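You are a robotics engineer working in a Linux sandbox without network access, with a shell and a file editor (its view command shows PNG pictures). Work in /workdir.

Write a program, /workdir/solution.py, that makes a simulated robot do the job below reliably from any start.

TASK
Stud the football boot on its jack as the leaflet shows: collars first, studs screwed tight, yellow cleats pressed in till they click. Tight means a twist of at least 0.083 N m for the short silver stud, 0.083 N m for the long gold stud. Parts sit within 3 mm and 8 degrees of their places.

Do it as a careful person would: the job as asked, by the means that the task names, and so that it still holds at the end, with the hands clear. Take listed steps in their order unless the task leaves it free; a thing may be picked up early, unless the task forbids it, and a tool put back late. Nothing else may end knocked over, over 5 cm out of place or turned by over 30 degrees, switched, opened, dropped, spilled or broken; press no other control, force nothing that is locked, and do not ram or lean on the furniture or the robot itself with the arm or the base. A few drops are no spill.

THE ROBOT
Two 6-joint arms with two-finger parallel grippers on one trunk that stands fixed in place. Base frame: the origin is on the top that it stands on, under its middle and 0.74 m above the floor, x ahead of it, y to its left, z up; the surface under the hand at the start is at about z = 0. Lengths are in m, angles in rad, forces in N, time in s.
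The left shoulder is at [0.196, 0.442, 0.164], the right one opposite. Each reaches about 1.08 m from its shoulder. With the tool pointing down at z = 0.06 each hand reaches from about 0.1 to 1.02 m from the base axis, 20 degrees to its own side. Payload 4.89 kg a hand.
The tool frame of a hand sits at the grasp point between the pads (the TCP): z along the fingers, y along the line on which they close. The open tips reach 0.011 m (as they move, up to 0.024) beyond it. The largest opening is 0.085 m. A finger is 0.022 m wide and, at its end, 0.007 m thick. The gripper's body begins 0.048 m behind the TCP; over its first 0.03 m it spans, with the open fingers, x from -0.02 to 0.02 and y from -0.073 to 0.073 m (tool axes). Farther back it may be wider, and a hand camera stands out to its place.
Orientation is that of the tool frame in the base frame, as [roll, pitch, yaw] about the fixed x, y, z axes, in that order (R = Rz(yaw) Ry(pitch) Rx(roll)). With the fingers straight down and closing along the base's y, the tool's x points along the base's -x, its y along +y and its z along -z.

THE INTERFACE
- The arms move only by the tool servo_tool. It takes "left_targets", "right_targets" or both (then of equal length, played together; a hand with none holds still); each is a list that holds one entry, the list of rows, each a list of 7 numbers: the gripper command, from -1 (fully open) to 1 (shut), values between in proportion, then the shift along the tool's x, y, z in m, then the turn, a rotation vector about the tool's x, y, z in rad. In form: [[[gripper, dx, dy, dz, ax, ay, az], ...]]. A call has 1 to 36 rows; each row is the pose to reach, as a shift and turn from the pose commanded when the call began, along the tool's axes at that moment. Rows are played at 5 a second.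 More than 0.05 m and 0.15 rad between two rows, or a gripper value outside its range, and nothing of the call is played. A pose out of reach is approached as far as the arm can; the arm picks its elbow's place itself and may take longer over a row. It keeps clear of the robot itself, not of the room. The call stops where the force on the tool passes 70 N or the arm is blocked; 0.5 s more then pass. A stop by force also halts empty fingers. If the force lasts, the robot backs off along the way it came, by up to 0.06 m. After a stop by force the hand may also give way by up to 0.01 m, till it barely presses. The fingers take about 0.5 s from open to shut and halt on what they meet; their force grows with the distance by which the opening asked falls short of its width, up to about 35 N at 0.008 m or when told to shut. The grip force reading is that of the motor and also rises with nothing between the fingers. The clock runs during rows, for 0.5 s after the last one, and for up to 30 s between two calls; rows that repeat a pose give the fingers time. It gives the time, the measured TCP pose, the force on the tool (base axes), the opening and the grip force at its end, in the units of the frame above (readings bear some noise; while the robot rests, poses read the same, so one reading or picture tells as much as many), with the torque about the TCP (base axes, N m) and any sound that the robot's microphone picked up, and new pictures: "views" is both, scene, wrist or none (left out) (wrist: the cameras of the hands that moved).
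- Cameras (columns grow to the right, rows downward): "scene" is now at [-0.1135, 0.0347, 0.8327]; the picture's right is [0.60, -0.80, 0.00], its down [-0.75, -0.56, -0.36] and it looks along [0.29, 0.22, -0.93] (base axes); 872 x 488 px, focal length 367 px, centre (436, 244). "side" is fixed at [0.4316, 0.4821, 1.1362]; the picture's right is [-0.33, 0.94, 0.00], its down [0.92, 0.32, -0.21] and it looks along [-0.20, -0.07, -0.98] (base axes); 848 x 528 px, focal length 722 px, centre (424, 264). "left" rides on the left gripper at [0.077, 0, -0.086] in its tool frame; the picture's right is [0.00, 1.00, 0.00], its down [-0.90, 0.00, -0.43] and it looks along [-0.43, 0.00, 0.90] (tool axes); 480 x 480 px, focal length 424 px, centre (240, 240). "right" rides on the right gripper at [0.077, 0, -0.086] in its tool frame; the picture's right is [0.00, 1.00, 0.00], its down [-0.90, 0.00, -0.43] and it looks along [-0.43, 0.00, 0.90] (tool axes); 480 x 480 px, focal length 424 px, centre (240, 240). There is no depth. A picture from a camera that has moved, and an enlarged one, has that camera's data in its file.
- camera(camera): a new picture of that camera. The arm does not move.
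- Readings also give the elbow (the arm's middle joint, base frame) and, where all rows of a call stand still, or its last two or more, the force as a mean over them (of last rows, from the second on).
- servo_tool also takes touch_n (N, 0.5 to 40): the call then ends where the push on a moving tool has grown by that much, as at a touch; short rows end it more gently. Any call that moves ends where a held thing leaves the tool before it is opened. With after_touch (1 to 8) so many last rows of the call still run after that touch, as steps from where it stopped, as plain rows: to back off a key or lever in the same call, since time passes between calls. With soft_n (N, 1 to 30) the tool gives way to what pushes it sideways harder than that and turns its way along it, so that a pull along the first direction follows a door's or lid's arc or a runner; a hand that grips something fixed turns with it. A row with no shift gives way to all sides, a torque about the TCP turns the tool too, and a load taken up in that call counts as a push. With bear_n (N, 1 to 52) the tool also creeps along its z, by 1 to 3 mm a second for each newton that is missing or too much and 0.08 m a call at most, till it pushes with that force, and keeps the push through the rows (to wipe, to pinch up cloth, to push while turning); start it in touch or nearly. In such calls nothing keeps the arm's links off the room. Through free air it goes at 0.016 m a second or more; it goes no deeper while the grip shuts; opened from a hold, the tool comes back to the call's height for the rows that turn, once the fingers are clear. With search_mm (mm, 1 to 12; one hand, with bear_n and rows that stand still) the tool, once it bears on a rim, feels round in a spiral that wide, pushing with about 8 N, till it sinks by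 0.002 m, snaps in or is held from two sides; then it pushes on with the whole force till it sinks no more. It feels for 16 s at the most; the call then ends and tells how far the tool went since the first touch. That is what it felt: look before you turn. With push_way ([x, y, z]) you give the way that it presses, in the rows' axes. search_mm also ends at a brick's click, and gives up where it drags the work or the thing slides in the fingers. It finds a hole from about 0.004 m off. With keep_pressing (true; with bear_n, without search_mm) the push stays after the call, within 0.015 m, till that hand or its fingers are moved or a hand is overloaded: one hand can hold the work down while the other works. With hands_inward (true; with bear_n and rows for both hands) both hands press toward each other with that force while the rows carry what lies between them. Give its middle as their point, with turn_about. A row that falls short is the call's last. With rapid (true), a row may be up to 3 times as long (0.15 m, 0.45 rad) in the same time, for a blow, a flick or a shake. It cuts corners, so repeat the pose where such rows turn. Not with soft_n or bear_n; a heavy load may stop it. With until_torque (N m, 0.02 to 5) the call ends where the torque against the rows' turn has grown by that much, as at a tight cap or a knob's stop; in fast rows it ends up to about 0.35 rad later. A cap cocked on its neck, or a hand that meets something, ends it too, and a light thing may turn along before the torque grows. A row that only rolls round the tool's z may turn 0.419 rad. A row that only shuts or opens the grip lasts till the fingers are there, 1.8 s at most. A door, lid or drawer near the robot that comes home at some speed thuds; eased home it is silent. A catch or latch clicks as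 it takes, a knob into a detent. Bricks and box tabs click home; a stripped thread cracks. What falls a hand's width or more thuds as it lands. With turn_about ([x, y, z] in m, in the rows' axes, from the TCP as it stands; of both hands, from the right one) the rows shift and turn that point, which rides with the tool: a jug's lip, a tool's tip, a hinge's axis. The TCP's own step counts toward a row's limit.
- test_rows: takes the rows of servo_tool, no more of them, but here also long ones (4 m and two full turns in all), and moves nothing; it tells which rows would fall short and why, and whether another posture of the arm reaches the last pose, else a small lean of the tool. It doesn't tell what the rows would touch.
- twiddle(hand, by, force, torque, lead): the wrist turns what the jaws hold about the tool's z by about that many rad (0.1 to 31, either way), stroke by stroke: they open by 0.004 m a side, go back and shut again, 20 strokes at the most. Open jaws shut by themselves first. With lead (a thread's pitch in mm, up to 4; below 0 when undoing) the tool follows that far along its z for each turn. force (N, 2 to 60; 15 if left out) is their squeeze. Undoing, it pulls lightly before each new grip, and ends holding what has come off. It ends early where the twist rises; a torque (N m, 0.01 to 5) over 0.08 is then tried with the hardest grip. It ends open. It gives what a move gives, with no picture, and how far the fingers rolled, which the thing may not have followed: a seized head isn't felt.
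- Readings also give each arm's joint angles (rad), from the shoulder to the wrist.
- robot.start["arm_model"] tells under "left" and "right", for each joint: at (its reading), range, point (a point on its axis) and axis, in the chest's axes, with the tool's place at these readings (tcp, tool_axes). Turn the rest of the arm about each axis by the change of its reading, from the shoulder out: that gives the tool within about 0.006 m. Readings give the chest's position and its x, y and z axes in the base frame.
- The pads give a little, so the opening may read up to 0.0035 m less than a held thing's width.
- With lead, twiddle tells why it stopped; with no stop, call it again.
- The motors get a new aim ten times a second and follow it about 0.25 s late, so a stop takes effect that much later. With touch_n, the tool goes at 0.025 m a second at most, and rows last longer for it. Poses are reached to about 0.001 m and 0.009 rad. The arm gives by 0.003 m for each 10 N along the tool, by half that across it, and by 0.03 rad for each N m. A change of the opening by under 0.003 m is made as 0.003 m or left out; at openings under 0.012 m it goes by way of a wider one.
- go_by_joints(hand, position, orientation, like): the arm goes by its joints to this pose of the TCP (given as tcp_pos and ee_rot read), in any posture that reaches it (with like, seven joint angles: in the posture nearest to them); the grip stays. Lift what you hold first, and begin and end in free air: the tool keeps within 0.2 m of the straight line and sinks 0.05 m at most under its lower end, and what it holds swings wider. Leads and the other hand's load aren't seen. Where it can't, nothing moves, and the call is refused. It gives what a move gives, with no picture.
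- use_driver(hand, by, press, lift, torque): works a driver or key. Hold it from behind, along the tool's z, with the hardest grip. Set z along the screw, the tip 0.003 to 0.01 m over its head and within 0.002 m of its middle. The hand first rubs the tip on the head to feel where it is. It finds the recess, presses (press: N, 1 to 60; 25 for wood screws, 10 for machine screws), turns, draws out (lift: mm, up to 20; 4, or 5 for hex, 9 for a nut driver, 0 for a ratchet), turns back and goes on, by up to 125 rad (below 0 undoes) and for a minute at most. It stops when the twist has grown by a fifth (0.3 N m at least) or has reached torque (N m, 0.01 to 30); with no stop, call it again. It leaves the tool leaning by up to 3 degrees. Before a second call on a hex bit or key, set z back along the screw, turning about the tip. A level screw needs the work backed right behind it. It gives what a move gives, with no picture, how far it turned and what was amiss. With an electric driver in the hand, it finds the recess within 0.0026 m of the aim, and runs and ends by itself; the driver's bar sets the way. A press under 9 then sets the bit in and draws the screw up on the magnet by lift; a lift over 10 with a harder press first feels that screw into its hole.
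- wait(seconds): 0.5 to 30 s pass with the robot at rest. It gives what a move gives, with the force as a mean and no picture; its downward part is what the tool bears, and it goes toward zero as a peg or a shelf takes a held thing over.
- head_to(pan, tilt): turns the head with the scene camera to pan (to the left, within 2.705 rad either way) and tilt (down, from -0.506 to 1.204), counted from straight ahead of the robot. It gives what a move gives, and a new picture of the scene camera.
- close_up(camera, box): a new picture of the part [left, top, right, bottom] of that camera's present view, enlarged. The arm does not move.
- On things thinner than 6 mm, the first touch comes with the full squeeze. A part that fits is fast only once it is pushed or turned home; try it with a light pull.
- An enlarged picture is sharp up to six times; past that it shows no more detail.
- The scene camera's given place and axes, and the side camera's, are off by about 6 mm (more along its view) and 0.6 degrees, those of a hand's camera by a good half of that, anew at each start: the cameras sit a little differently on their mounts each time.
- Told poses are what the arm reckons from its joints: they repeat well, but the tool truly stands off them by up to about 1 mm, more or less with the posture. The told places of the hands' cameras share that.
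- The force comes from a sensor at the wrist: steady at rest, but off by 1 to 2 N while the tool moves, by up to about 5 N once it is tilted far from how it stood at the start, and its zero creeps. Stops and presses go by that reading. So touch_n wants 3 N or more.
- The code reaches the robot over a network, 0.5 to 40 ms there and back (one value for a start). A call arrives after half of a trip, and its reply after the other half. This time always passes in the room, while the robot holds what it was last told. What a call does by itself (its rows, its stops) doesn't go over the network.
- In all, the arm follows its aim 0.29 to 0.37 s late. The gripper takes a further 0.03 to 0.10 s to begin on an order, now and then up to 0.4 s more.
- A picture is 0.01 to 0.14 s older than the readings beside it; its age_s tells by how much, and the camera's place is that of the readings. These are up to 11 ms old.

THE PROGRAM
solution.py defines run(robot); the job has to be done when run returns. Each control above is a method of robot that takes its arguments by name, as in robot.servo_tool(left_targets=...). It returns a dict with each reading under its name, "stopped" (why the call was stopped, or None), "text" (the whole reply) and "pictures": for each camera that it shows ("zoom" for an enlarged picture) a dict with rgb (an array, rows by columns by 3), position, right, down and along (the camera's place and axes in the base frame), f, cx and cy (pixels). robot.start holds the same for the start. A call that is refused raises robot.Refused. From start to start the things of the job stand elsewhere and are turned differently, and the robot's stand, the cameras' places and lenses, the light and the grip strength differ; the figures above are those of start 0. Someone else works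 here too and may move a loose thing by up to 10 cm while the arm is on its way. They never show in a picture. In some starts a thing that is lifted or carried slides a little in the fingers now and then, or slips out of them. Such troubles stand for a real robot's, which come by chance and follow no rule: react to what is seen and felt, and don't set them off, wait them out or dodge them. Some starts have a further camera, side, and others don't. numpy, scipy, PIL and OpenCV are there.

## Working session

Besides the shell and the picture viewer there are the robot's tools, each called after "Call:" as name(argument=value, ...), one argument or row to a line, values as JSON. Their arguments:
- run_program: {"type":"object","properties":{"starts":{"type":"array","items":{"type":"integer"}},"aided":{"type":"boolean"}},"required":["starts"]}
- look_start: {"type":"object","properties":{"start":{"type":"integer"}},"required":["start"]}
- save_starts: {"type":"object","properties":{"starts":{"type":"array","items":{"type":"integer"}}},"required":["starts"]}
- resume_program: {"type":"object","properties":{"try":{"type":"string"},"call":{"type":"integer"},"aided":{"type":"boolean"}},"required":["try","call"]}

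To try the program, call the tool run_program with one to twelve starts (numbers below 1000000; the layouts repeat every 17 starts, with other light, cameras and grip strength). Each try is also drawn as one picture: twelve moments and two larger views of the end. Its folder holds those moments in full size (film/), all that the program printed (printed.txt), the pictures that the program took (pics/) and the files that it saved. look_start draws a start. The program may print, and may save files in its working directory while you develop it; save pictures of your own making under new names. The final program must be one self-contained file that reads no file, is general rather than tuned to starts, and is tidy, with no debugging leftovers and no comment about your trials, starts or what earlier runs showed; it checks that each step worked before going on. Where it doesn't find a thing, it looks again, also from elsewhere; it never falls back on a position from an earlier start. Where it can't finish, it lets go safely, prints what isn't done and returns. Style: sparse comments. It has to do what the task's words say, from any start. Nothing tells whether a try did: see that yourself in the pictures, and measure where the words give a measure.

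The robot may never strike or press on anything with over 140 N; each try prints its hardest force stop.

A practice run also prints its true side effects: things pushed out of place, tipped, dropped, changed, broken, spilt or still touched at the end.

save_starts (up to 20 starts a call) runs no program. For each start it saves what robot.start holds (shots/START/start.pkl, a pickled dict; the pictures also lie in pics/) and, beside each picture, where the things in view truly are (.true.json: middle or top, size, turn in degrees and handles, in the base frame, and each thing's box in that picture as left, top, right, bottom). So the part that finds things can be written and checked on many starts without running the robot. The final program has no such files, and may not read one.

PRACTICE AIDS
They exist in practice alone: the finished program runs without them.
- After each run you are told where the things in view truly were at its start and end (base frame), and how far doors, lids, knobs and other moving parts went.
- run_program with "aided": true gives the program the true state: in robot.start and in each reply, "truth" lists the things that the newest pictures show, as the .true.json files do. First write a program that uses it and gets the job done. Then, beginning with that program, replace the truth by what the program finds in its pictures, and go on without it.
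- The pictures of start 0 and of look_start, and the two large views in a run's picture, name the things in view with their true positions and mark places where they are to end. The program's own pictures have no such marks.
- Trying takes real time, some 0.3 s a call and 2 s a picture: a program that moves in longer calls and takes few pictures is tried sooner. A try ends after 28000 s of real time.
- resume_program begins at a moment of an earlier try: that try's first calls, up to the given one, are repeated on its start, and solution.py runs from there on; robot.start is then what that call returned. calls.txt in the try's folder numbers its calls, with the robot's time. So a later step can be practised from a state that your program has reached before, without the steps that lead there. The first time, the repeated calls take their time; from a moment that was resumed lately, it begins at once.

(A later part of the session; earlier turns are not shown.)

View /workdir/my/a.png

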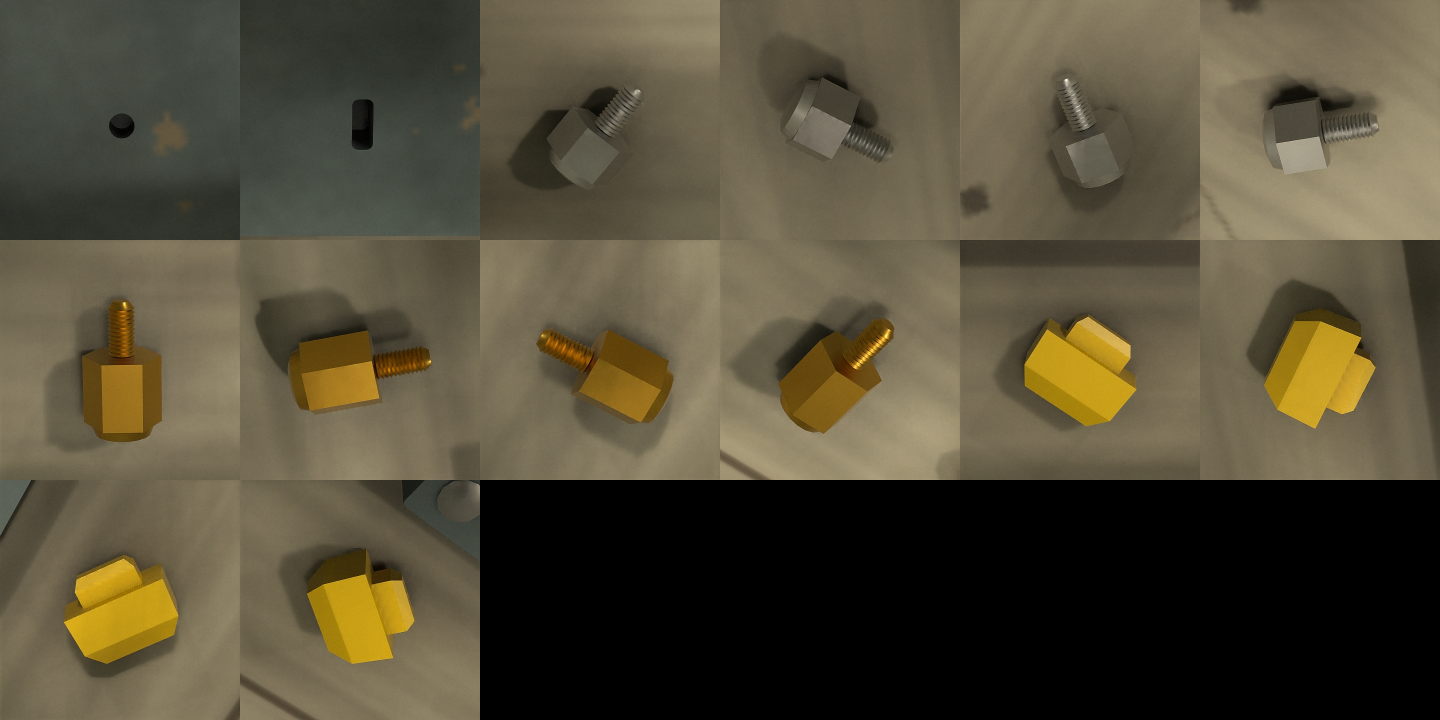

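```bash
cd /workdir && ls . lib my && cat mk.py && cat lib/a_geom.py lib/b_view.py lib/c_parts.py
```

```text
.:
ba0.py
ba1.py
cal.py
dims.py
dl.py
fc.py
fc2.py
feas.py
feas2.py
ft.py
lay.py
lib
mk.py
mont.py
ms.py
my
pics
runs
shots
solution.py
src
st.py
start0
sv.py
sv2.py
sv3.py
tl.py

lib:
a_geom.py
b_view.py
c_parts.py
d_space.py
e_fixtures.py
f_hand.py
g_survey.py
x_boot.py
x_dev.py
x_hand0.py
x_mast.py
x_s2.py
x_survey.py

my:
a.png
b.png
ba.pkl
cur.py
cv.pkl
cz.pkl
fix.pkl
mounts.pkl
mounts0.pkl
scenes0.png
scenes1.png
scenes2.png
sole.npy
import sys,glob,types
def lib(*names):
    src=''.join(open(f).read() for f in sorted(glob.glob('/workdir/lib/[a-w]_*.py')) if not names or f.split('/')[-1][0] in names)
    return src
if __name__=='__main__':
    src=lib()+''.join(open('/workdir/lib/'+f).read() for f in sys.argv[1:])
    open('/workdir/solution.py','w').write(src); compile(src,'s','exec'); print(len(src.split('\n')),'lines')
"""Studs a football boot: collars, studs screwed tight, cleats pressed in."""
import itertools

import cv2
import numpy as np
from scipy import fft, ndimage
from scipy.spatial import ConvexHull, cKDTree
from scipy.spatial.transform import Rotation

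MM = 0.001
DEG = np.pi / 180
X, Y, Z = np.eye(3)
norm = np.linalg.norm


class Trouble(Exception):
    pass


# ---------------------------------------------------------------- geometry

def turn(vector):
    return Rotation.from_rotvec(np.array(vector, float)).as_matrix()


def turn_of(R):
    return Rotation.from_matrix(R).as_rotvec()


def unit(v):
    return v / norm(v, axis=-1, keepdims=True)


def pose(p=(0, 0, 0), R=np.eye(3)):
    T = np.eye(4)
    T[:3, :3], T[:3, 3] = R, p
    return T


def inverse(T):
    return pose(-T[:3, :3].T @ T[:3, 3], T[:3, :3].T)


def apply(T, points):
    return points @ T[:3, :3].T + T[:3, 3]


def shifted(T, v):
    return pose(T[:3, 3] + v, T[:3, :3])


def between(A, B, t):
    w = turn_of(A[:3, :3].T @ B[:3, :3])
    return pose(A[:3, 3] + t * (B[:3, 3] - A[:3, 3]), A[:3, :3] @ turn(t * w))


def gap(A, B):
    """Distance and angle between two poses."""
    cosine = (np.trace(A[:3, :3].T @ B[:3, :3]) - 1) / 2
    return norm(A[:3, 3] - B[:3, 3]), np.arccos(np.clip(cosine, -1, 1))


def down(yaw=0.0, tilt=0.0):
    """Tool pointing down; a positive tilt raises the side with the camera."""
    return turn(yaw * Z) @ np.diag([-1.0, 1, -1]) @ turn(tilt * Y)


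# -------------------------------------------------------------- kinematics

SHOULDER = np.array([0.06, -0.42, 0.164])
UPPER, FORE, SIDE, WRIST, TOOL = 0.425, 0.392, 0.134, 0.1, 0.242
JOINT_LOW = np.array([-2.9, -1.6, 0.25, -1.1, 0.35, -3.0])
JOINT_HIGH = np.array([2.9, 1.9, 2.77, 4.7, 2.8, 3.0])
MIRROR = {'right': np.ones(4), 'left': np.array([1.0, -1, 1, 1])}


def mirrored(name, T):
    return T * np.outer(MIRROR[name], MIRROR[name])


def forward(name, q):
    """Tool poses and the chain of joint centres for joint angles (n, 6)."""
    a0, a1, a2, a3, a4, a5 = q.T[:, :, None]
    out = np.cos(a0) * X + np.sin(a0) * Y
    side = np.cross(Z, out)

    def along(a):
        return np.sin(a) * out + np.cos(a) * Z

    elbow = SHOULDER + UPPER * along(a1)
    first = elbow + FORE * along(a1 + a2)
    v = along(a1 + a2 - a3 + np.pi / 2)
    second = first + SIDE * side
    third = second + WRIST * v
    z = np.sin(a4) * along(a1 + a2 - a3 + np.pi) + np.cos(a4) * side
    x = -v * np.cos(a5) - np.cross(z, v) * np.sin(a5)
    T = np.tile(np.eye(4), (len(q), 1, 1))
    T[:, :3] = np.stack([x, np.cross(z, x), z, third + TOOL * z], 2)
    chain = [SHOULDER + 0.136 * side, elbow + 0.136 * side, elbow, first, second, third, third + 0.1 * z]
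    return mirrored(name, T), np.stack(chain, 1) * MIRROR[name][:3]


def joints(name, T):
    """Joint angles for tool poses (n, 4, 4), elbow up; NaN where out of reach."""
    T = mirrored(name, np.asarray(T))
    x, z = T[:, :3, 0], T[:, :3, 2]
    third = T[:, :3, 3] - TOOL * z - SHOULDER
    with np.errstate(invalid='ignore'):
        a0 = np.arctan2(third[:, 1], third[:, 0]) - np.arcsin(SIDE / norm(third[:, :2], axis=1))
        out = np.cos(a0)[:, None] * X + np.sin(a0)[:, None] * Y
        a4 = np.arccos((z * np.cross(Z, out)).sum(1))
        pitch = np.arctan2((z * out).sum(1), z[:, 2]) % (2 * np.pi) - np.pi / 2
        v = np.sin(pitch)[:, None] * out + np.cos(pitch)[:, None] * Z
        s, t = ((third - WRIST * v) * out).sum(1), (third - WRIST * v)[:, 2]
        a2 = np.arccos((s * s + t * t - UPPER ** 2 - FORE ** 2) / (2 * UPPER * FORE))
    a1 = np.arctan2(s, t) - np.arctan2(FORE * np.sin(a2), UPPER + FORE * np.cos(a2))
    a5 = np.arctan2(-(x * np.cross(z, v)).sum(1), -(x * v).sum(1))
    return np.stack([a0, a1, a2, a1 + a2 - pitch + np.pi / 2, a4, a5], 1)


def joint_room(q):
    """Distance to the nearest joint limit; negative where out of reach."""
    return np.nan_to_num(np.minimum(q - JOINT_LOW, JOINT_HIGH - q).min(1), nan=-1.0)


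# ---------------------------------------------------------------- pictures

class View:
    """A picture, the pose of its camera (x right, y down, z along) and the blocks that hide things from it."""

    def __init__(self, rgb, T, f, centre, screens=()):
        self.rgb, self.T, self.f, self.centre, self.screens = rgb, T, f, np.array(centre, float), list(screens)
        self.eye = T[:3, 3]
        self._slopes = None

    def depth(self, points):
        return (points - self.eye) @ self.T[:3, 2]

    def project(self, points):
        local = (points - self.eye) @ self.T[:3, :3]
        return self.centre + self.f * local[..., :2] / np.maximum(local[..., 2:], MM)

    def ray(self, uv):
        flat = (np.asarray(uv, float) - self.centre) / self.f
        return flat @ self.T[:3, :2].T + self.T[:3, 2]

    def on_level(self, uv, z):
        ray = self.ray(uv)
        return self.eye + ray * (z - self.eye[2]) / ray[..., 2:]

    def sees(self, points, border=2, screens=()):
        uv = self.project(points)
        seen = ((uv >= border) & (uv < np.array(self.rgb.shape[1::-1]) - 1 - border)).all(-1)
        for block in (*self.screens, *screens):
            if seen.any():
                seen[seen] = ~block.hides(points[seen], self.eye)
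        return seen

    def colours(self, points):
        return sample(self.rgb, self.project(points)).astype(float)

    def around(self, point, radius, pixel):
        """The part of the picture round a point, rescaled to so many metres a pixel there."""
        f = self.depth(point) / pixel
        k, half = f / self.f, int(radius / pixel)
        shift = half - k * self.project(point)
        rgb = cv2.GaussianBlur(self.rgb, (0, 0), 0.4 / k) if k < 0.9 else self.rgb
        rgb = cv2.warpAffine(rgb, np.c_[k * np.eye(2), shift], (2 * half, 2 * half),
                             flags=cv2.INTER_CUBIC, borderMode=cv2.BORDER_REPLICATE)
        return View(rgb, self.T, f, k * self.centre + shift, self.screens)

    def slopes(self):
        if self._slopes is None:
            self._slopes = gradients(self.rgb)
        return self._slopes


def tones(rgb, blur=1.0):
    """Log brightness, redness and yellowness."""
    mix = np.float32([[0.3, 0.5, 0.2], [0.7, -0.7, 0], [0.3, 0.3, -0.6]])
    return np.log(cv2.GaussianBlur(rgb.astype(np.float32), (0, 0), blur) + 20) @ mix.T


def gradients(rgb):
    image = tones(rgb)
    return [cv2.Sobel(image, -1, *d, scale=1 / 8) for d in ((1, 0), (0, 1))]


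def sample(image, uv):
    uv = np.asarray(uv, np.float32)
    grid = uv.reshape(-1, uv.shape[-2] if uv.ndim > 2 else 1, 2)
    values = cv2.remap(image, grid, None, cv2.INTER_LINEAR, borderMode=cv2.BORDER_REPLICATE)
    return values.reshape(uv.shape[:-1] + image.shape[2:])


def edge_strength(across, along, signed):
    """0 to 1: how clearly the gradients show an edge that runs the expected way."""
    a, b = (across ** 2).sum(-1), (along ** 2).sum(-1)
    size = np.sqrt(a) * (a / (a + 3 * b + 1e-9))
    if signed:
        size = size * (across[..., 0] > 0)
    return size / (size + 0.015)


# ------------------------------------------------------------------ shapes

def ring(radius, z, n=24):
    a = np.arange(n) * 2 * np.pi / n
    return np.c_[radius * np.cos(a), radius * np.sin(a), np.full(n, z)]


def oblong(length, width, z):
    return np.array([(i * length / 2, j * width / 2, z) for i, j in ((1, 1), (-1, 1), (-1, -1), (1, -1))])


def dots(a, b, step):
    n = max(1, round(norm(b - a) / step))
    return [np.r_[a + (b - a) * (i + 0.5) / n, unit(b - a)] for i in range(n)]


class Outline:
    """Lines (corners in mm) seen from above; a signed one is darker on its left."""

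    def __init__(self, lines, step=0.7, signed=True, closed=True):
        rows = np.array([d for line in lines for a, b in zip(line, [*line[1:], *line[:closed]])
                         for d in dots(np.array(a, float), np.array(b, float), step)])
        self.points, self.tangents, self.signed = rows[:, :3] * MM, rows[:, 3:], signed

    def edges(self, eye):
        return self.points, self.tangents


class Solid:
    """A union of convex pieces (corners in mm), with further rims drawn on its faces."""
    signed = False

    def __init__(self, pieces, rims=(), step=0.7):
        hulls = [ConvexHull(np.vstack(piece)) for piece in pieces]
        self.planes = [np.unique(h.equations.round(5), axis=0) * [1, 1, 1, MM] for h in hulls]
        self.corners = np.vstack([h.points[h.vertices] for h in hulls]) * MM
        rows = []
        for hull in hulls:
            for i, j in zip(np.repeat(range(hull.nsimplex), 3), hull.neighbors.ravel()):
                n, m = hull.equations[[i, j], :3]
                if i < j and n @ m < 0.9999:
                    a, b = hull.points[np.intersect1d(*hull.simplices[[i, j]])]
                    rows += [np.r_[d, n, m, n @ m < 0.92] for d in dots(a, b, step)]
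        for rim, n in rims:
            rows += [np.r_[d, n, n, 1] for a, b in zip(rim, np.roll(rim, 1, 0)) for d in dots(a, b, step)]
        rows = np.array(rows)
        self.points, self.tangents = rows[:, :3] * MM, rows[:, 3:6]
        self.normals, self.sharp = rows[:, 6:12].reshape(-1, 2, 3), rows[:, 12] > 0

    def hides(self, points, eye):
        hidden = np.zeros(len(points), bool)
        for planes in self.planes:
            start = points @ planes[:, :3].T + planes[:, 3] + 0.05 * MM
            rate = (eye - points) @ planes[:, :3].T + 1e-12
            t = -start / rate
            hidden |= np.where(rate < 0, t, 0).max(1).clip(0) < np.where(rate > 0, t, 1).min(1)
        return hidden

    def edges(self, eye):
        facing = (np.einsum('nkc,nc->nk', self.normals, eye - self.points) > 0).sum(1)
        chosen = np.flatnonzero((facing == 1) | (facing == 2) & self.sharp)
        chosen = chosen[~self.hides(self.points[chosen], eye)]
        return self.points[chosen], self.tangents[chosen]


def drawn(shape, T, view):
    """The shape's visible edge points: in space, in the picture, their normals there and weights."""
    points, tangents = shape.edges(apply(inverse(T), view.eye))
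    points, tangents = apply(T, points), tangents @ T[:3, :3].T
    uv = view.project(points)
    run = view.project(points + MM * tangents) - uv
    seen = view.sees(points)
    normal = unit(run[seen] + 1e-9) @ np.array([[0, 1], [-1, 0]])
    return points[seen], uv[seen], normal, norm(run[seen], axis=1) * view.depth(points[seen]) / view.f / MM


def profile(view, uv, normal, offsets, signed):
    spots = uv[:, None] + offsets[:, None] * normal[:, None]
    du, dv = (sample(s, spots) for s in view.slopes())
    nu, nv = normal.T[:, :, None, None]
    return edge_strength(du * nu + dv * nv, dv * nu - du * nv, signed)


def match(shape, T, view):
    """0 to 1: how much of the shape's outline the picture shows at this pose."""
    _, uv, normal, weight = drawn(shape, T, view)
    if len(uv) < 8:
        return 0.0
    return np.average(profile(view, uv, normal, np.array([-0.5, 0.5]), shape.signed).max(1), weights=weight)


def refine(sights, T, spread, axes=np.eye(3), reaches=(4, 3, 2, 2)):
    """Moves a pose till the edges of each (shape, view) lie on those in the picture.

    spread: how far the pose may be off, along and about the given axes."""
    spread, moved = np.maximum(spread, 1e-9), np.zeros(6)
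    for reach in reaches:
        offsets, rows = np.arange(-reach, reach + 0.1, 0.5), []
        for shape, view in sights:
            points, uv, normal, weight = drawn(shape, T, view)
            if len(uv) < 4:
                continue
            strength = profile(view, uv, normal, offsets, shape.signed)
            k = (strength * (1 - 0.25 * (offsets / reach) ** 2))[:, 1:-1].argmax(1) + 1
            raw = strength / (1 - strength)
            low, peak, high = (raw[np.arange(len(k)), k + d] for d in (-1, 0, 1))
            found = offsets[k] + np.clip(0.25 * (high - low) / np.maximum(2 * peak - low - high, 1e-6), -0.5, 0.5)
            pull = np.c_[normal, -(normal * (uv - view.centre)).sum(1) / view.f] @ view.T[:3, :3].T @ axes
            pull *= view.f / view.depth(points)[:, None]
            rows.append(np.c_[pull, np.cross((points - T[:3, 3]) @ axes, pull), found,
                              weight * (peak / (1 + peak)) ** 2])
        if not rows:
            break
        rows = np.vstack(rows)
        J, found, step = rows[:, :6] * spread, rows[:, 6], np.zeros(6)
        for _ in range(4):
            weight = rows[:, 7] / (1 + ((found - J @ step) / (0.3 * reach)) ** 2)
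            step = np.linalg.solve(J.T * weight @ J + np.eye(6), J.T * weight @ found - moved)
        moved += step
        step = step * spread
        T = pose(T[:3, 3] + axes @ step[:3], turn(axes @ step[3:]) @ T[:3, :3])
    return T


def search(shape, poses, view, reach, keep=3):
    """Tries each pose at all shifts of up to reach pixels; gives the best as (score, pose, pixel shift)."""
    du, dv = view.slopes()
    ways = 24 if shape.signed else 12
    maps = []
    for a in np.arange(ways) * np.pi / 12:
        c, s = np.float32([np.cos(a), np.sin(a)])
        strength = edge_strength(du * c + dv * s, dv * c - du * s, shape.signed)
        maps.append(np.pad(cv2.GaussianBlur(strength, (0, 0), 0.8), reach))
    windows = np.lib.stride_tricks.sliding_window_view(np.array(maps), (2 * reach + 1,) * 2, (1, 2))
    results = []
    for T in poses:
        _, uv, normal, weight = drawn(shape, T, view)
        if len(uv) < 8:
            continue
        way = np.rint(np.arctan2(normal[:, 1], normal[:, 0]) * 12 / np.pi).astype(int) % ways
        u, v = np.rint(uv).astype(int).T
        score = np.tensordot(np.float32(weight / weight.sum()), windows[way, v, u], 1)
        best = np.unravel_index(score.argmax(), score.shape)
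        results.append((float(score[best]), T, np.array(best[::-1]) - reach))
    return sorted(results, key=lambda r: -r[0])[:keep]


def slid(T, view, shift):
    """The pose moved on its level so that it shifts by so many pixels in the picture."""
    return pose(view.on_level(view.project(T[:3, 3]) + shift, T[2, 3]), T[:3, :3])


# ------------------------------------------------------------------- parts
# Each part's frame has z up as it sits on the boot, and its origin on the face it sits on.

def stud_shape(length):
    return Solid([[ring(7.5, 0, 6), ring(7.5, length, 6)],
                  [ring(6.2, length), ring(5.3, length + 2.4), ring(2, length + 3)],
                  [ring(2.35, 0, 16), ring(2.35, -9.3, 16), ring(1.3, -10.6, 16)]])


CLEAT_SHAPE = Solid([[oblong(20, 8, 0), oblong(19.3, 7.6, 8), oblong(14, 3, 12)],
                     [oblong(12, 4, 0), oblong(12, 4, -4), oblong(9.5, 2, -6)]])
COLLAR_SHAPE = Solid([[ring(9.8, 0), ring(8.15, 7)]], rims=[(ring(5, 7), Z), (ring(5, 0), -Z)])
```

```bash
cd /workdir && cat lib/d_space.py lib/e_fixtures.py lib/f_hand.py
```

```text
# --------------------------------------------------------------- obstacles

WAYS = unit(np.array([d for d in itertools.product(range(-2, 3), repeat=3) if np.gcd.reduce(d) == 1], float))
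FAR = 0.03


class Block:
    """A convex obstacle: the hull of some corners, grown by a margin."""

    def __init__(self, corners, T=np.eye(4), margin=0.0):
        hull = ConvexHull(corners)
        corners = apply(T, hull.points[hull.vertices])
        normals = np.unique(np.vstack([WAYS, hull.equations[:, :3]]).round(4), axis=0) @ T[:3, :3].T
        self.normals, self.offsets = np.float32(normals.T), np.float32((corners @ normals.T).max(0) + margin)
        self.low, self.high = corners.min(0) - margin, corners.max(0) + margin

    def distance(self, points):
        return (np.float32(points) @ self.normals - self.offsets).max(-1)

    def hides(self, points, eye):
        hidden, rays, middle = np.zeros(len(points), bool), points - eye, (self.low + self.high) / 2 - eye
        share = (rays @ middle / (rays * rays).sum(1)).clip(0, 1)
        near = norm(share[:, None] * rays - middle, axis=1) < norm(self.high - self.low) / 2
        start, end = np.float32(points[near]) @ self.normals - self.offsets, np.float32(eye) @ self.normals - self.offsets
        t, entering = start / (start - end + np.float32(1e-12)), end < start
        hidden[near] = np.where(entering, t, 0).max(1).clip(0) < np.where(entering, 1, t).min(1).clip(None, 1)
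        return hidden


def box(x, y, z):
    return np.array(list(itertools.product(x, y, z)), float) * MM


def drum(radius, low, high, n=12):
    return np.vstack([ring(radius, low, n), ring(radius, high, n)]) * MM


def rod(a, b, radius):
    return Block(np.vstack([end + radius * WAYS[::3] for end in (a, b)]), margin=0.1 * radius)


def room(blocks, balls):
    """For each set of balls (n, m, 4): its least clearance, and how crowded it is."""
    least, crowding = np.full(len(balls), FAR), np.zeros(len(balls))
    points, radii = balls[..., :3], balls[..., 3]
    low, high = points - radii[..., None] - FAR, points + radii[..., None] + FAR
    lowest, highest = low.min((0, 1)), high.max((0, 1))
    for block in blocks:
        if (lowest > block.high).any() or (highest < block.low).any():
            continue
        near = ((low < block.high) & (high > block.low)).all(-1)
        clear = np.full(near.shape, FAR)
        clear[near] = block.distance(points[near]) - radii[near]
        least = np.minimum(least, clear.min(1))
        for group in (clear[:, :PAD_BALLS], clear[:, PAD_BALLS:]):
            crowding += np.exp(-group.min(1).clip(0) / (4 * MM))
    return least, crowding


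def tip_of(width):
    """How far the fingertips reach beyond the TCP at this opening."""
    return np.sqrt(0.057 ** 2 - (width / 2 - 0.0054) ** 2) - 0.0326


def finger_blocks(T, width):
    w, tip = width / 2 / MM, tip_of(width) / MM
    pad = box((-11, 11), (w + 0.3, w + 7), (tip - 38, tip - 0.5))
    rest = np.vstack([box((-7.5, 7.5), (w + 7, w + 13.5), [tip - 6]), box((-12, 12), (w, w + 32), [tip - 42]),
                      box((-18, 18), (w - 12, w + 45), [tip - 75])])
    return [Block(corners * (1, side, 1), T) for corners in (pad, rest) for side in (1, -1)]


def arm_blocks(name, T):
    chain = forward(name, np.nan_to_num(joints(name, [T])))[1][0]
    links = ((0, 0.07), (1, 0.075), (2, 0.055), (3, 0.055), (4, 0.055))
    return [rod(chain[i], chain[i + 1], r) for i, r in links] + [rod(chain[0], SHOULDER * MIRROR[name][:3], 0.08)]


PAD_BALLS = 40


def gripper_balls(width):
    """The gripper as balls (x, y, z, radius) in the tool frame, the pads first."""
    w, tip = width / 2 / MM, tip_of(width) / MM
    pad = [(x, w + y, tip, 0) for x in (-11, 0, 11) for y in (0, 7)] + [(x, w + 3.5, tip - 8, 0) for x in (-11, 11)]
    pad += [(x, w + 3.5, tip - z, 3.8) for x in (-7.2, 0, 7.2) for z in (3.8, 12, 22, 32)]
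    side = [(x, w + 13.5, tip - 6, 0.5) for x in (-7.5, 7.5)]
    side += [(0, w + 6 + 18 * t, tip - 14 - 35 * t, 8.5) for t in np.linspace(0, 1, 5)]
    side += [(0, (w + 24) * (1 - t) + (56 + 0.2 * w) * t, -26 - 42 * t, 11) for t in np.linspace(0.2, 1, 5)]
    side += [(x, (w + 6) * (1 - t) + 12 * t, tip - 64 - 20 * t, 12) for x in (-8, 8) for t in (0, 1)]
    side += [(0, 27, -78, 22), (-46, 8, -90, 12), (-46, 8, -112, 12), (-55, 17, -80, 2), (18, 17, -106, 16),
             (-18, 17, -106, 16)]
    middle = [(0, 0, -76, 24), (81, 0, -98, 26), (50, 0, -112, 20), (0, 0, -120, 40), (0, 0, -150, 42)]
    flip = np.array([1, -1, 1, 1])
    return np.vstack([pad, pad * flip, side, side * flip, middle]) * MM


LINK_BALLS = [(0, 0.5, 70), (0, 0.75, 65), (1, 0, 75), (1, 1, 70), (2, 0.25, 55), (2, 0.5, 50), (2, 0.75, 50),
              (3, 0, 62), (3, 0.5, 50), (4, 0, 62), (4, 0.5, 50), (5, 0, 62), (5, 0.6, 48)]


def arm_balls(name, q, tool):
    """The tool's balls and the arm's, in the base frame, for joint angles (n, 6)."""
    T, chain = forward(name, np.nan_to_num(q))
    link, share, radius = np.array(LINK_BALLS).T
    link = link.astype(int)
    centres = np.concatenate([tool[:, :3] @ T[:, :3, :3].transpose(0, 2, 1) + T[:, None, :3, 3],
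                              chain[:, link] + share[:, None] * (chain[:, link + 1] - chain[:, link])], 1)
    radii = np.broadcast_to(np.r_[tool[:, 3], radius * MM], centres.shape[:2])
    return np.dstack([centres, radii])


TABLE = Block(box((-900, 1500), (-1500, 1500), (-500, 0)))
TRUNK = [Block(drum(52, 0, 80)), Block(box((-140, 78), (-25, 25), (80, 108))),
         rod(np.array([0, 0, 0.1]), np.array([-0.08, 0, 0.85]), 0.03),
         *[Block(drum(80, 0, 235), pose(SHOULDER * MIRROR[name][:3] * [1, 1, 0])) for name in MIRROR]]


def arm_room(name, poses, tool, blocks):
    """Least clearance (negative where out of reach) and crowding of an arm at these tool poses."""
    q = joints(name, poses)
    balls = arm_balls(name, q, tool)
    least, crowding = room(blocks, balls)
    bulk, links = balls[:, np.flatnonzero(tool[:, 3] > 10 * MM), None], balls[:, None, len(tool):len(tool) + 9]
    own = (norm(bulk[..., :3] - links[..., :3], axis=-1) - bulk[..., 3] - links[..., 3]).min((1, 2)) + 5 * MM
    free = joint_room(q)
    return (np.where(free > 0, np.minimum(least, own), -1.0),
            crowding + np.exp(-free.clip(0) / 0.05) + np.exp(-own.clip(0) / 0.01))


def line(A, B, step=0.04, angle=0.13):
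    d, a = gap(A, B)
    n = max(1, int(np.ceil(max(d / step, a / angle))))
    return [between(A, B, (i + 1) / n) for i in range(n)]


def swing(name, A, B):
    """Poses from A to B with the joints moving evenly."""
    q = joints(name, [A, B])
    if np.isnan(q).any():
        return line(A, B)
    fine = forward(name, np.linspace(*q, 21))[0]
    d, a = np.max([gap(*pair) for pair in zip(fine, fine[1:])], 0)
    return [*forward(name, np.linspace(*q, int(20 * max(d / 0.044, a / 0.135)) + 2))[0][1:-1], B]


def back(T, distance):
    return T @ pose((0, 0, -distance))


def route(name, start, goal, tool, blocks):
    """A free way as three legs: out from the start, across, and in to the goal. None if there is none."""
    def slack(poses, ends):
        need = np.min([c + 0.15 * np.array([gap(T, end)[0] for T in poses]) for end, c in ends], 0)
        return (arm_room(name, poses, tool, blocks)[0] - need.clip(None, 0.02)).min()

    def exits(T, end):
        found = [(0.0, [T])]
        for distance, height in itertools.product((0, 0.04, 0.09), (0, 0.1, 0.2, 0.3, 0.42)):
            B = back(T, distance)
            if height > B[2, 3] + 0.03 or distance > height:
                up = shifted(B, max(height - B[2, 3], 0) * Z)
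                poses = [T, *line(T, B, 0.02), *line(B, up)]
                found.append((slack(poses, [end]), poses))
        return [way for way in found if way[0] > -0.012]

    ends = list(zip((start, goal), arm_room(name, [start, goal], tool, blocks)[0].clip(-0.1)))
    pairs = [(len(a) + len(b) + gap(a[-1], b[-1])[0] / 0.04, min(s, t), a, b)
             for s, a in exits(start, ends[0]) for t, b in exits(goal, ends[1])]
    best = (-0.012, None)
    for _, free, a, b in sorted(pairs, key=lambda pair: pair[0]):
        if free > best[0]:
            across = swing(name, a[-1], b[-1])
            halves = [between(P, Q, 0.5) for P, Q in zip([a[-1], *across], across)]
            free = min(free, slack(across + halves, ends))
            if free > best[0]:
                best = (free, (a[1:], across, b[-2::-1]))
            if free > -MM:
                break
    return best[1]


# ---------------------------------------------------------------- fixtures
# Sizes in mm, in each fixture's own frame, which lies on the bench.

HOLDER_TOP, TRAY_TOP, PEG_TOP, SOLE, INSERT_TOP = 16, 8, 16, 118, 122.1
HOLES = [(x, y, HOLDER_TOP) for x in (-60, 0) for y in (-50, 0, 50)]
HOLDER_SLOTS = [(60, y, HOLDER_TOP) for y in (-25, 25)]
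PEGS = [(x, y, PEG_TOP) for x in (-30, 30) for y in (-50, 0, 50)]
FRONT = [(-20.2, -86, SOLE), (22.8, -86, SOLE), (-26.2, -36.2, SOLE), (26.2, -36.2, SOLE)]
HEEL = [(-17.1, 74.2, SOLE), (17.1, 74.2, SOLE)]
SOLE_SLOTS = [(3.2, -116.3, SOLE), (0.9, -61.2, SOLE)]
# Sections of the boot from toe to heel: y, the sole's two edges, the lowest point.
LAST = np.array([(-136, 0, 9, 100), (-130, -9, 18, 88), (-120, -18, 25, 80), (-100, -29.5, 34.5, 70),
                 (-80, -37.5, 39.5, 64), (-60, -42, 42, 56), (-40, -42.5, 40.5, 49), (-20, -38, 34.5, 43),
                 (0, -33, 25.5, 37), (20, -30.5, 25, 37), (60, -30, 27.5, 38), (80, -27, 26, 38),
                 (100, -20.5, 20.5, 40), (110, -13, 13, 42), (115.5, -3, 3, 44)])
BENCH = ((-0.05, 0.75), (-0.65, 0.75))
LEAFLET_HEIGHT, LEAFLET_DEPTH = 0.265, 0.193

HOLDER_RIM = Outline([oblong(180, 160, HOLDER_TOP)], 3, signed=False)
HOLDER_MARKS = Outline([ring(2.8, 0, 10) + p for p in HOLES] + [oblong(13, 5, 0) + p for p in HOLDER_SLOTS], 2)
TRAY_RIM = Outline([oblong(120, 160, TRAY_TOP)], 3, signed=False)
TRAY_MARKS = Outline([ring(3.5, 1, 10)[::-1] + (x, y, TRAY_TOP) for x in (-53, 53) for y in (-73, 73)], 2)
BOOT_RIM = Outline([[(b, y, SOLE) for y, _, b, _ in LAST] + [(a, y, SOLE) for y, a, _, _ in LAST[::-1]]], 3, signed=False)
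BOOT_MARKS = Outline([ring(2.4, INSERT_TOP - SOLE, 10) + p for p in FRONT + HEEL] + [oblong(13, 5, 0) + p for p in SOLE_SLOTS], 2)


def holder_blocks(T):
    return [Block(box((-90, 90), (-80, 80), (0, HOLDER_TOP)), T)]


def tray_blocks(T):
    pegs = [Block(drum(r, 0, z), T @ pose((x * MM, y * MM, 0))) for x, y, _ in PEGS for r, z in ((7, PEG_TOP), (3.5, 21))]
    return [Block(box((-60, 60), (-80, 80), (0, TRAY_TOP)), T), *pegs]


def boot_blocks(T):
    def section(y, a, b, low):
        waist, inset = 0.4 * SOLE + 0.6 * low, 0.2 * (b - a)
        return [(a, y, SOLE), (b, y, SOLE), (a - 1, y, waist), (b + 1, y, waist), (a + inset, y, low), (b - inset, y, low)]

    upper = [Block(np.vstack([section(*s) for s in LAST[i:j]]) * MM, T) for i, j in ((0, 4), (3, 8), (7, 10), (9, 15))]
    bolts = [Block(drum(9, 0, 19), T @ pose((x * MM, y * MM, 0))) for x in (-35, 35) for y in (-30, 97)]
    return [*upper, *bolts, Block(box((-51, 51), (-45, 108), (0, 11)), T),
            Block(drum(25, 0, 45), T @ pose((0, 55 * MM, 0)))]


# ------------------------------------------------------------------- hands

OPEN = 0.085
MOUNT = pose((0.077, 0, -0.086), turn(-0.4445 * Y) @ turn(90 * DEG * Z))
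PARK = {'left': pose((0.25, 0.74, 0.45), down(0.5)), 'right': pose((0.25, -0.74, 0.45), down(-0.5))}


def pad_strips(inner, root, length):
    """The edges of the grey strips on the finger pads, as the hand's camera sees them."""
    outer = inner + 5.08
    strip = np.array([(11, outer, root + 0.8 * length), (11, outer, root), (11, inner, root), (11, inner, root + length)])
    return [strip, strip[::-1] * [1, -1, 1]]


def find_mount(pictures):
    """The camera's pose on the hand, from pictures of the two open fingers and of the shut ones."""
    left, right, closed = (View(v.rgb, MOUNT, v.f, v.centre) for v in pictures)
    backs = [[(7.5, y + 1.4, 17), (7.5, y - 1.4, 17)] for y in (-9.1, 9.1)]
    wide, shut, ends = (Outline(lines, 0.25, closed=False) for lines in (
        pad_strips(44.3, -26.3, 34), pad_strips(0.77, -13.3, 14) + 2 * backs, backs))
    sights, middle = [(wide, left), (wide, right)], shut.points.mean(0)
    small, fits = closed.around(middle, 0.026, 0.2 * MM), []
    found = search(shut, [pose(unit(middle - small.eye) * k * MM) for k in range(-16, 17, 2)], small, 65)
    for (_, T, shift), roll in itertools.product(found, (-0.015, 0, 0.015)):
        T = shifted(T, small.T[:3, :2] @ shift * small.depth(apply(T, middle)) / small.f) @ pose(R=turn(roll * Z))
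        T = refine([(shut, closed)], T, [3 * MM] * 3 + [0] * 3, reaches=(6, 4))
        T = refine([*sights, (shut, closed)], T, [3 * MM] * 3 + [0.01] * 3, reaches=(20, 12, 8, 5))
        T = refine(sights, T, [MM, MM, 0] + [0.005] * 3, reaches=(4, 3, 2))
        T = refine([(ends, closed)], T, [0, 0, 3 * MM, 0, 0, 0], reaches=(12, 6, 3))
        fits.append((min(match(shape, T, view) for shape, view in (*sights, (ends, closed))), inverse(T) @ MOUNT))
    return max(fits, key=lambda fit: fit[0])


class Hand:
    def __init__(self, robot, name):
        self.robot, self.name, self.reading = robot, name, robot.start
        self.aim, self.opening, self.mount = self.at(), OPEN, MOUNT

    def read(self, key):
        return np.array(self.reading[f'{self.name}_{key}'], float)

    def at(self):
        return pose(self.read('tcp_pos'), Rotation.from_euler('xyz', self.read('ee_rot')).as_matrix())

    def play(self, poses, openings=None, **options):
        """Plays poses as rows; tells why the robot stopped, if it did."""
        steps = list(zip(poses, openings or [self.opening] * len(poses)))
        while steps:
            count = next((i for i, (T, _) in enumerate(steps[:36]) if gap(self.aim, T)[1] > 2.9), 36)
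            rows = [[1 - 2 * opening / OPEN, *D[:3, 3], *turn_of(D[:3, :3])]
                    for T, opening in steps[:count] for D in [inverse(self.aim) @ T]]
            self.reading = self.robot.servo_tool(**{f'{self.name}_targets': [np.array(rows).tolist()]}, **options)
            (self.aim, self.opening), steps = steps[:count][-1], steps[count:]
            distance, angle = gap(self.aim, self.at())
            if self.reading['stopped'] or distance > 0.02 or angle > 0.1:
                self.aim = self.at()
                return self.reading['stopped'] or 'the arm fell short'
        return None

    def move(self, poses):
        stopped = self.play([*poses, poses[-1]])
        distance, angle = gap(self.aim, self.at())
        if distance > 1.5 * MM or angle > 0.015:
            self.aim = self.at()
        if stopped or distance > 5 * MM or angle > 0.05:
            raise Trouble(stopped or 'the arm fell short')

    def go(self, T, step=0.04):
        self.move(line(self.aim, T, step))

    def grip(self, opening):
        self.play([self.aim] * 2, [opening] * 2)

    def look(self, box=None):
        """A picture of the hand's camera, or an enlarged part of it."""
        if box is None:
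            reply = self.robot.camera(camera=self.name)
        else:
            reply = self.robot.close_up(camera=self.name, box=[float(b) for b in box])
        picture = next(iter(reply['pictures'].values()))
        return View(np.ascontiguousarray(picture['rgb']), self.at() @ self.mount, picture['f'],
                    (picture['cx'] - 0.5, picture['cy'] - 0.5))

    def zoom(self, points, border):
        """An enlarged picture that shows these points with a border round them."""
        view = View(None, self.at() @ self.mount, 423.83, (240, 240))
        uv = view.project(np.atleast_2d(points))
        half = np.clip(np.ptp(uv, axis=0).max() / 2 + border * view.f / view.depth(np.atleast_2d(points)).min(), 40, 240)
        middle = np.clip((uv.min(0) + uv.max(0)) / 2, half, 480 - half)
        return self.look(np.rint([*(middle - half), *(middle + half)]))

    def calibrate(self):
        self.grip(0)
        closed = self.look((160, 265, 320, 425))
        self.grip(OPEN)
        quality, mount = find_mount([self.look((0, 275, 170, 445)), self.look((310, 275, 480, 445)), closed])
        if quality > 0.6:
            self.mount = mount
        return quality > 0.6

    def blocks(self):
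        chain = forward(self.name, joints(self.name, [self.at()]))[1][0]
        return [rod(chain[i], chain[i + 1], r) for i, r in ((0, 0.07), (1, 0.075), (2, 0.06))] + [
            rod(chain[3], self.at()[:3, 3], 0.14)]
```

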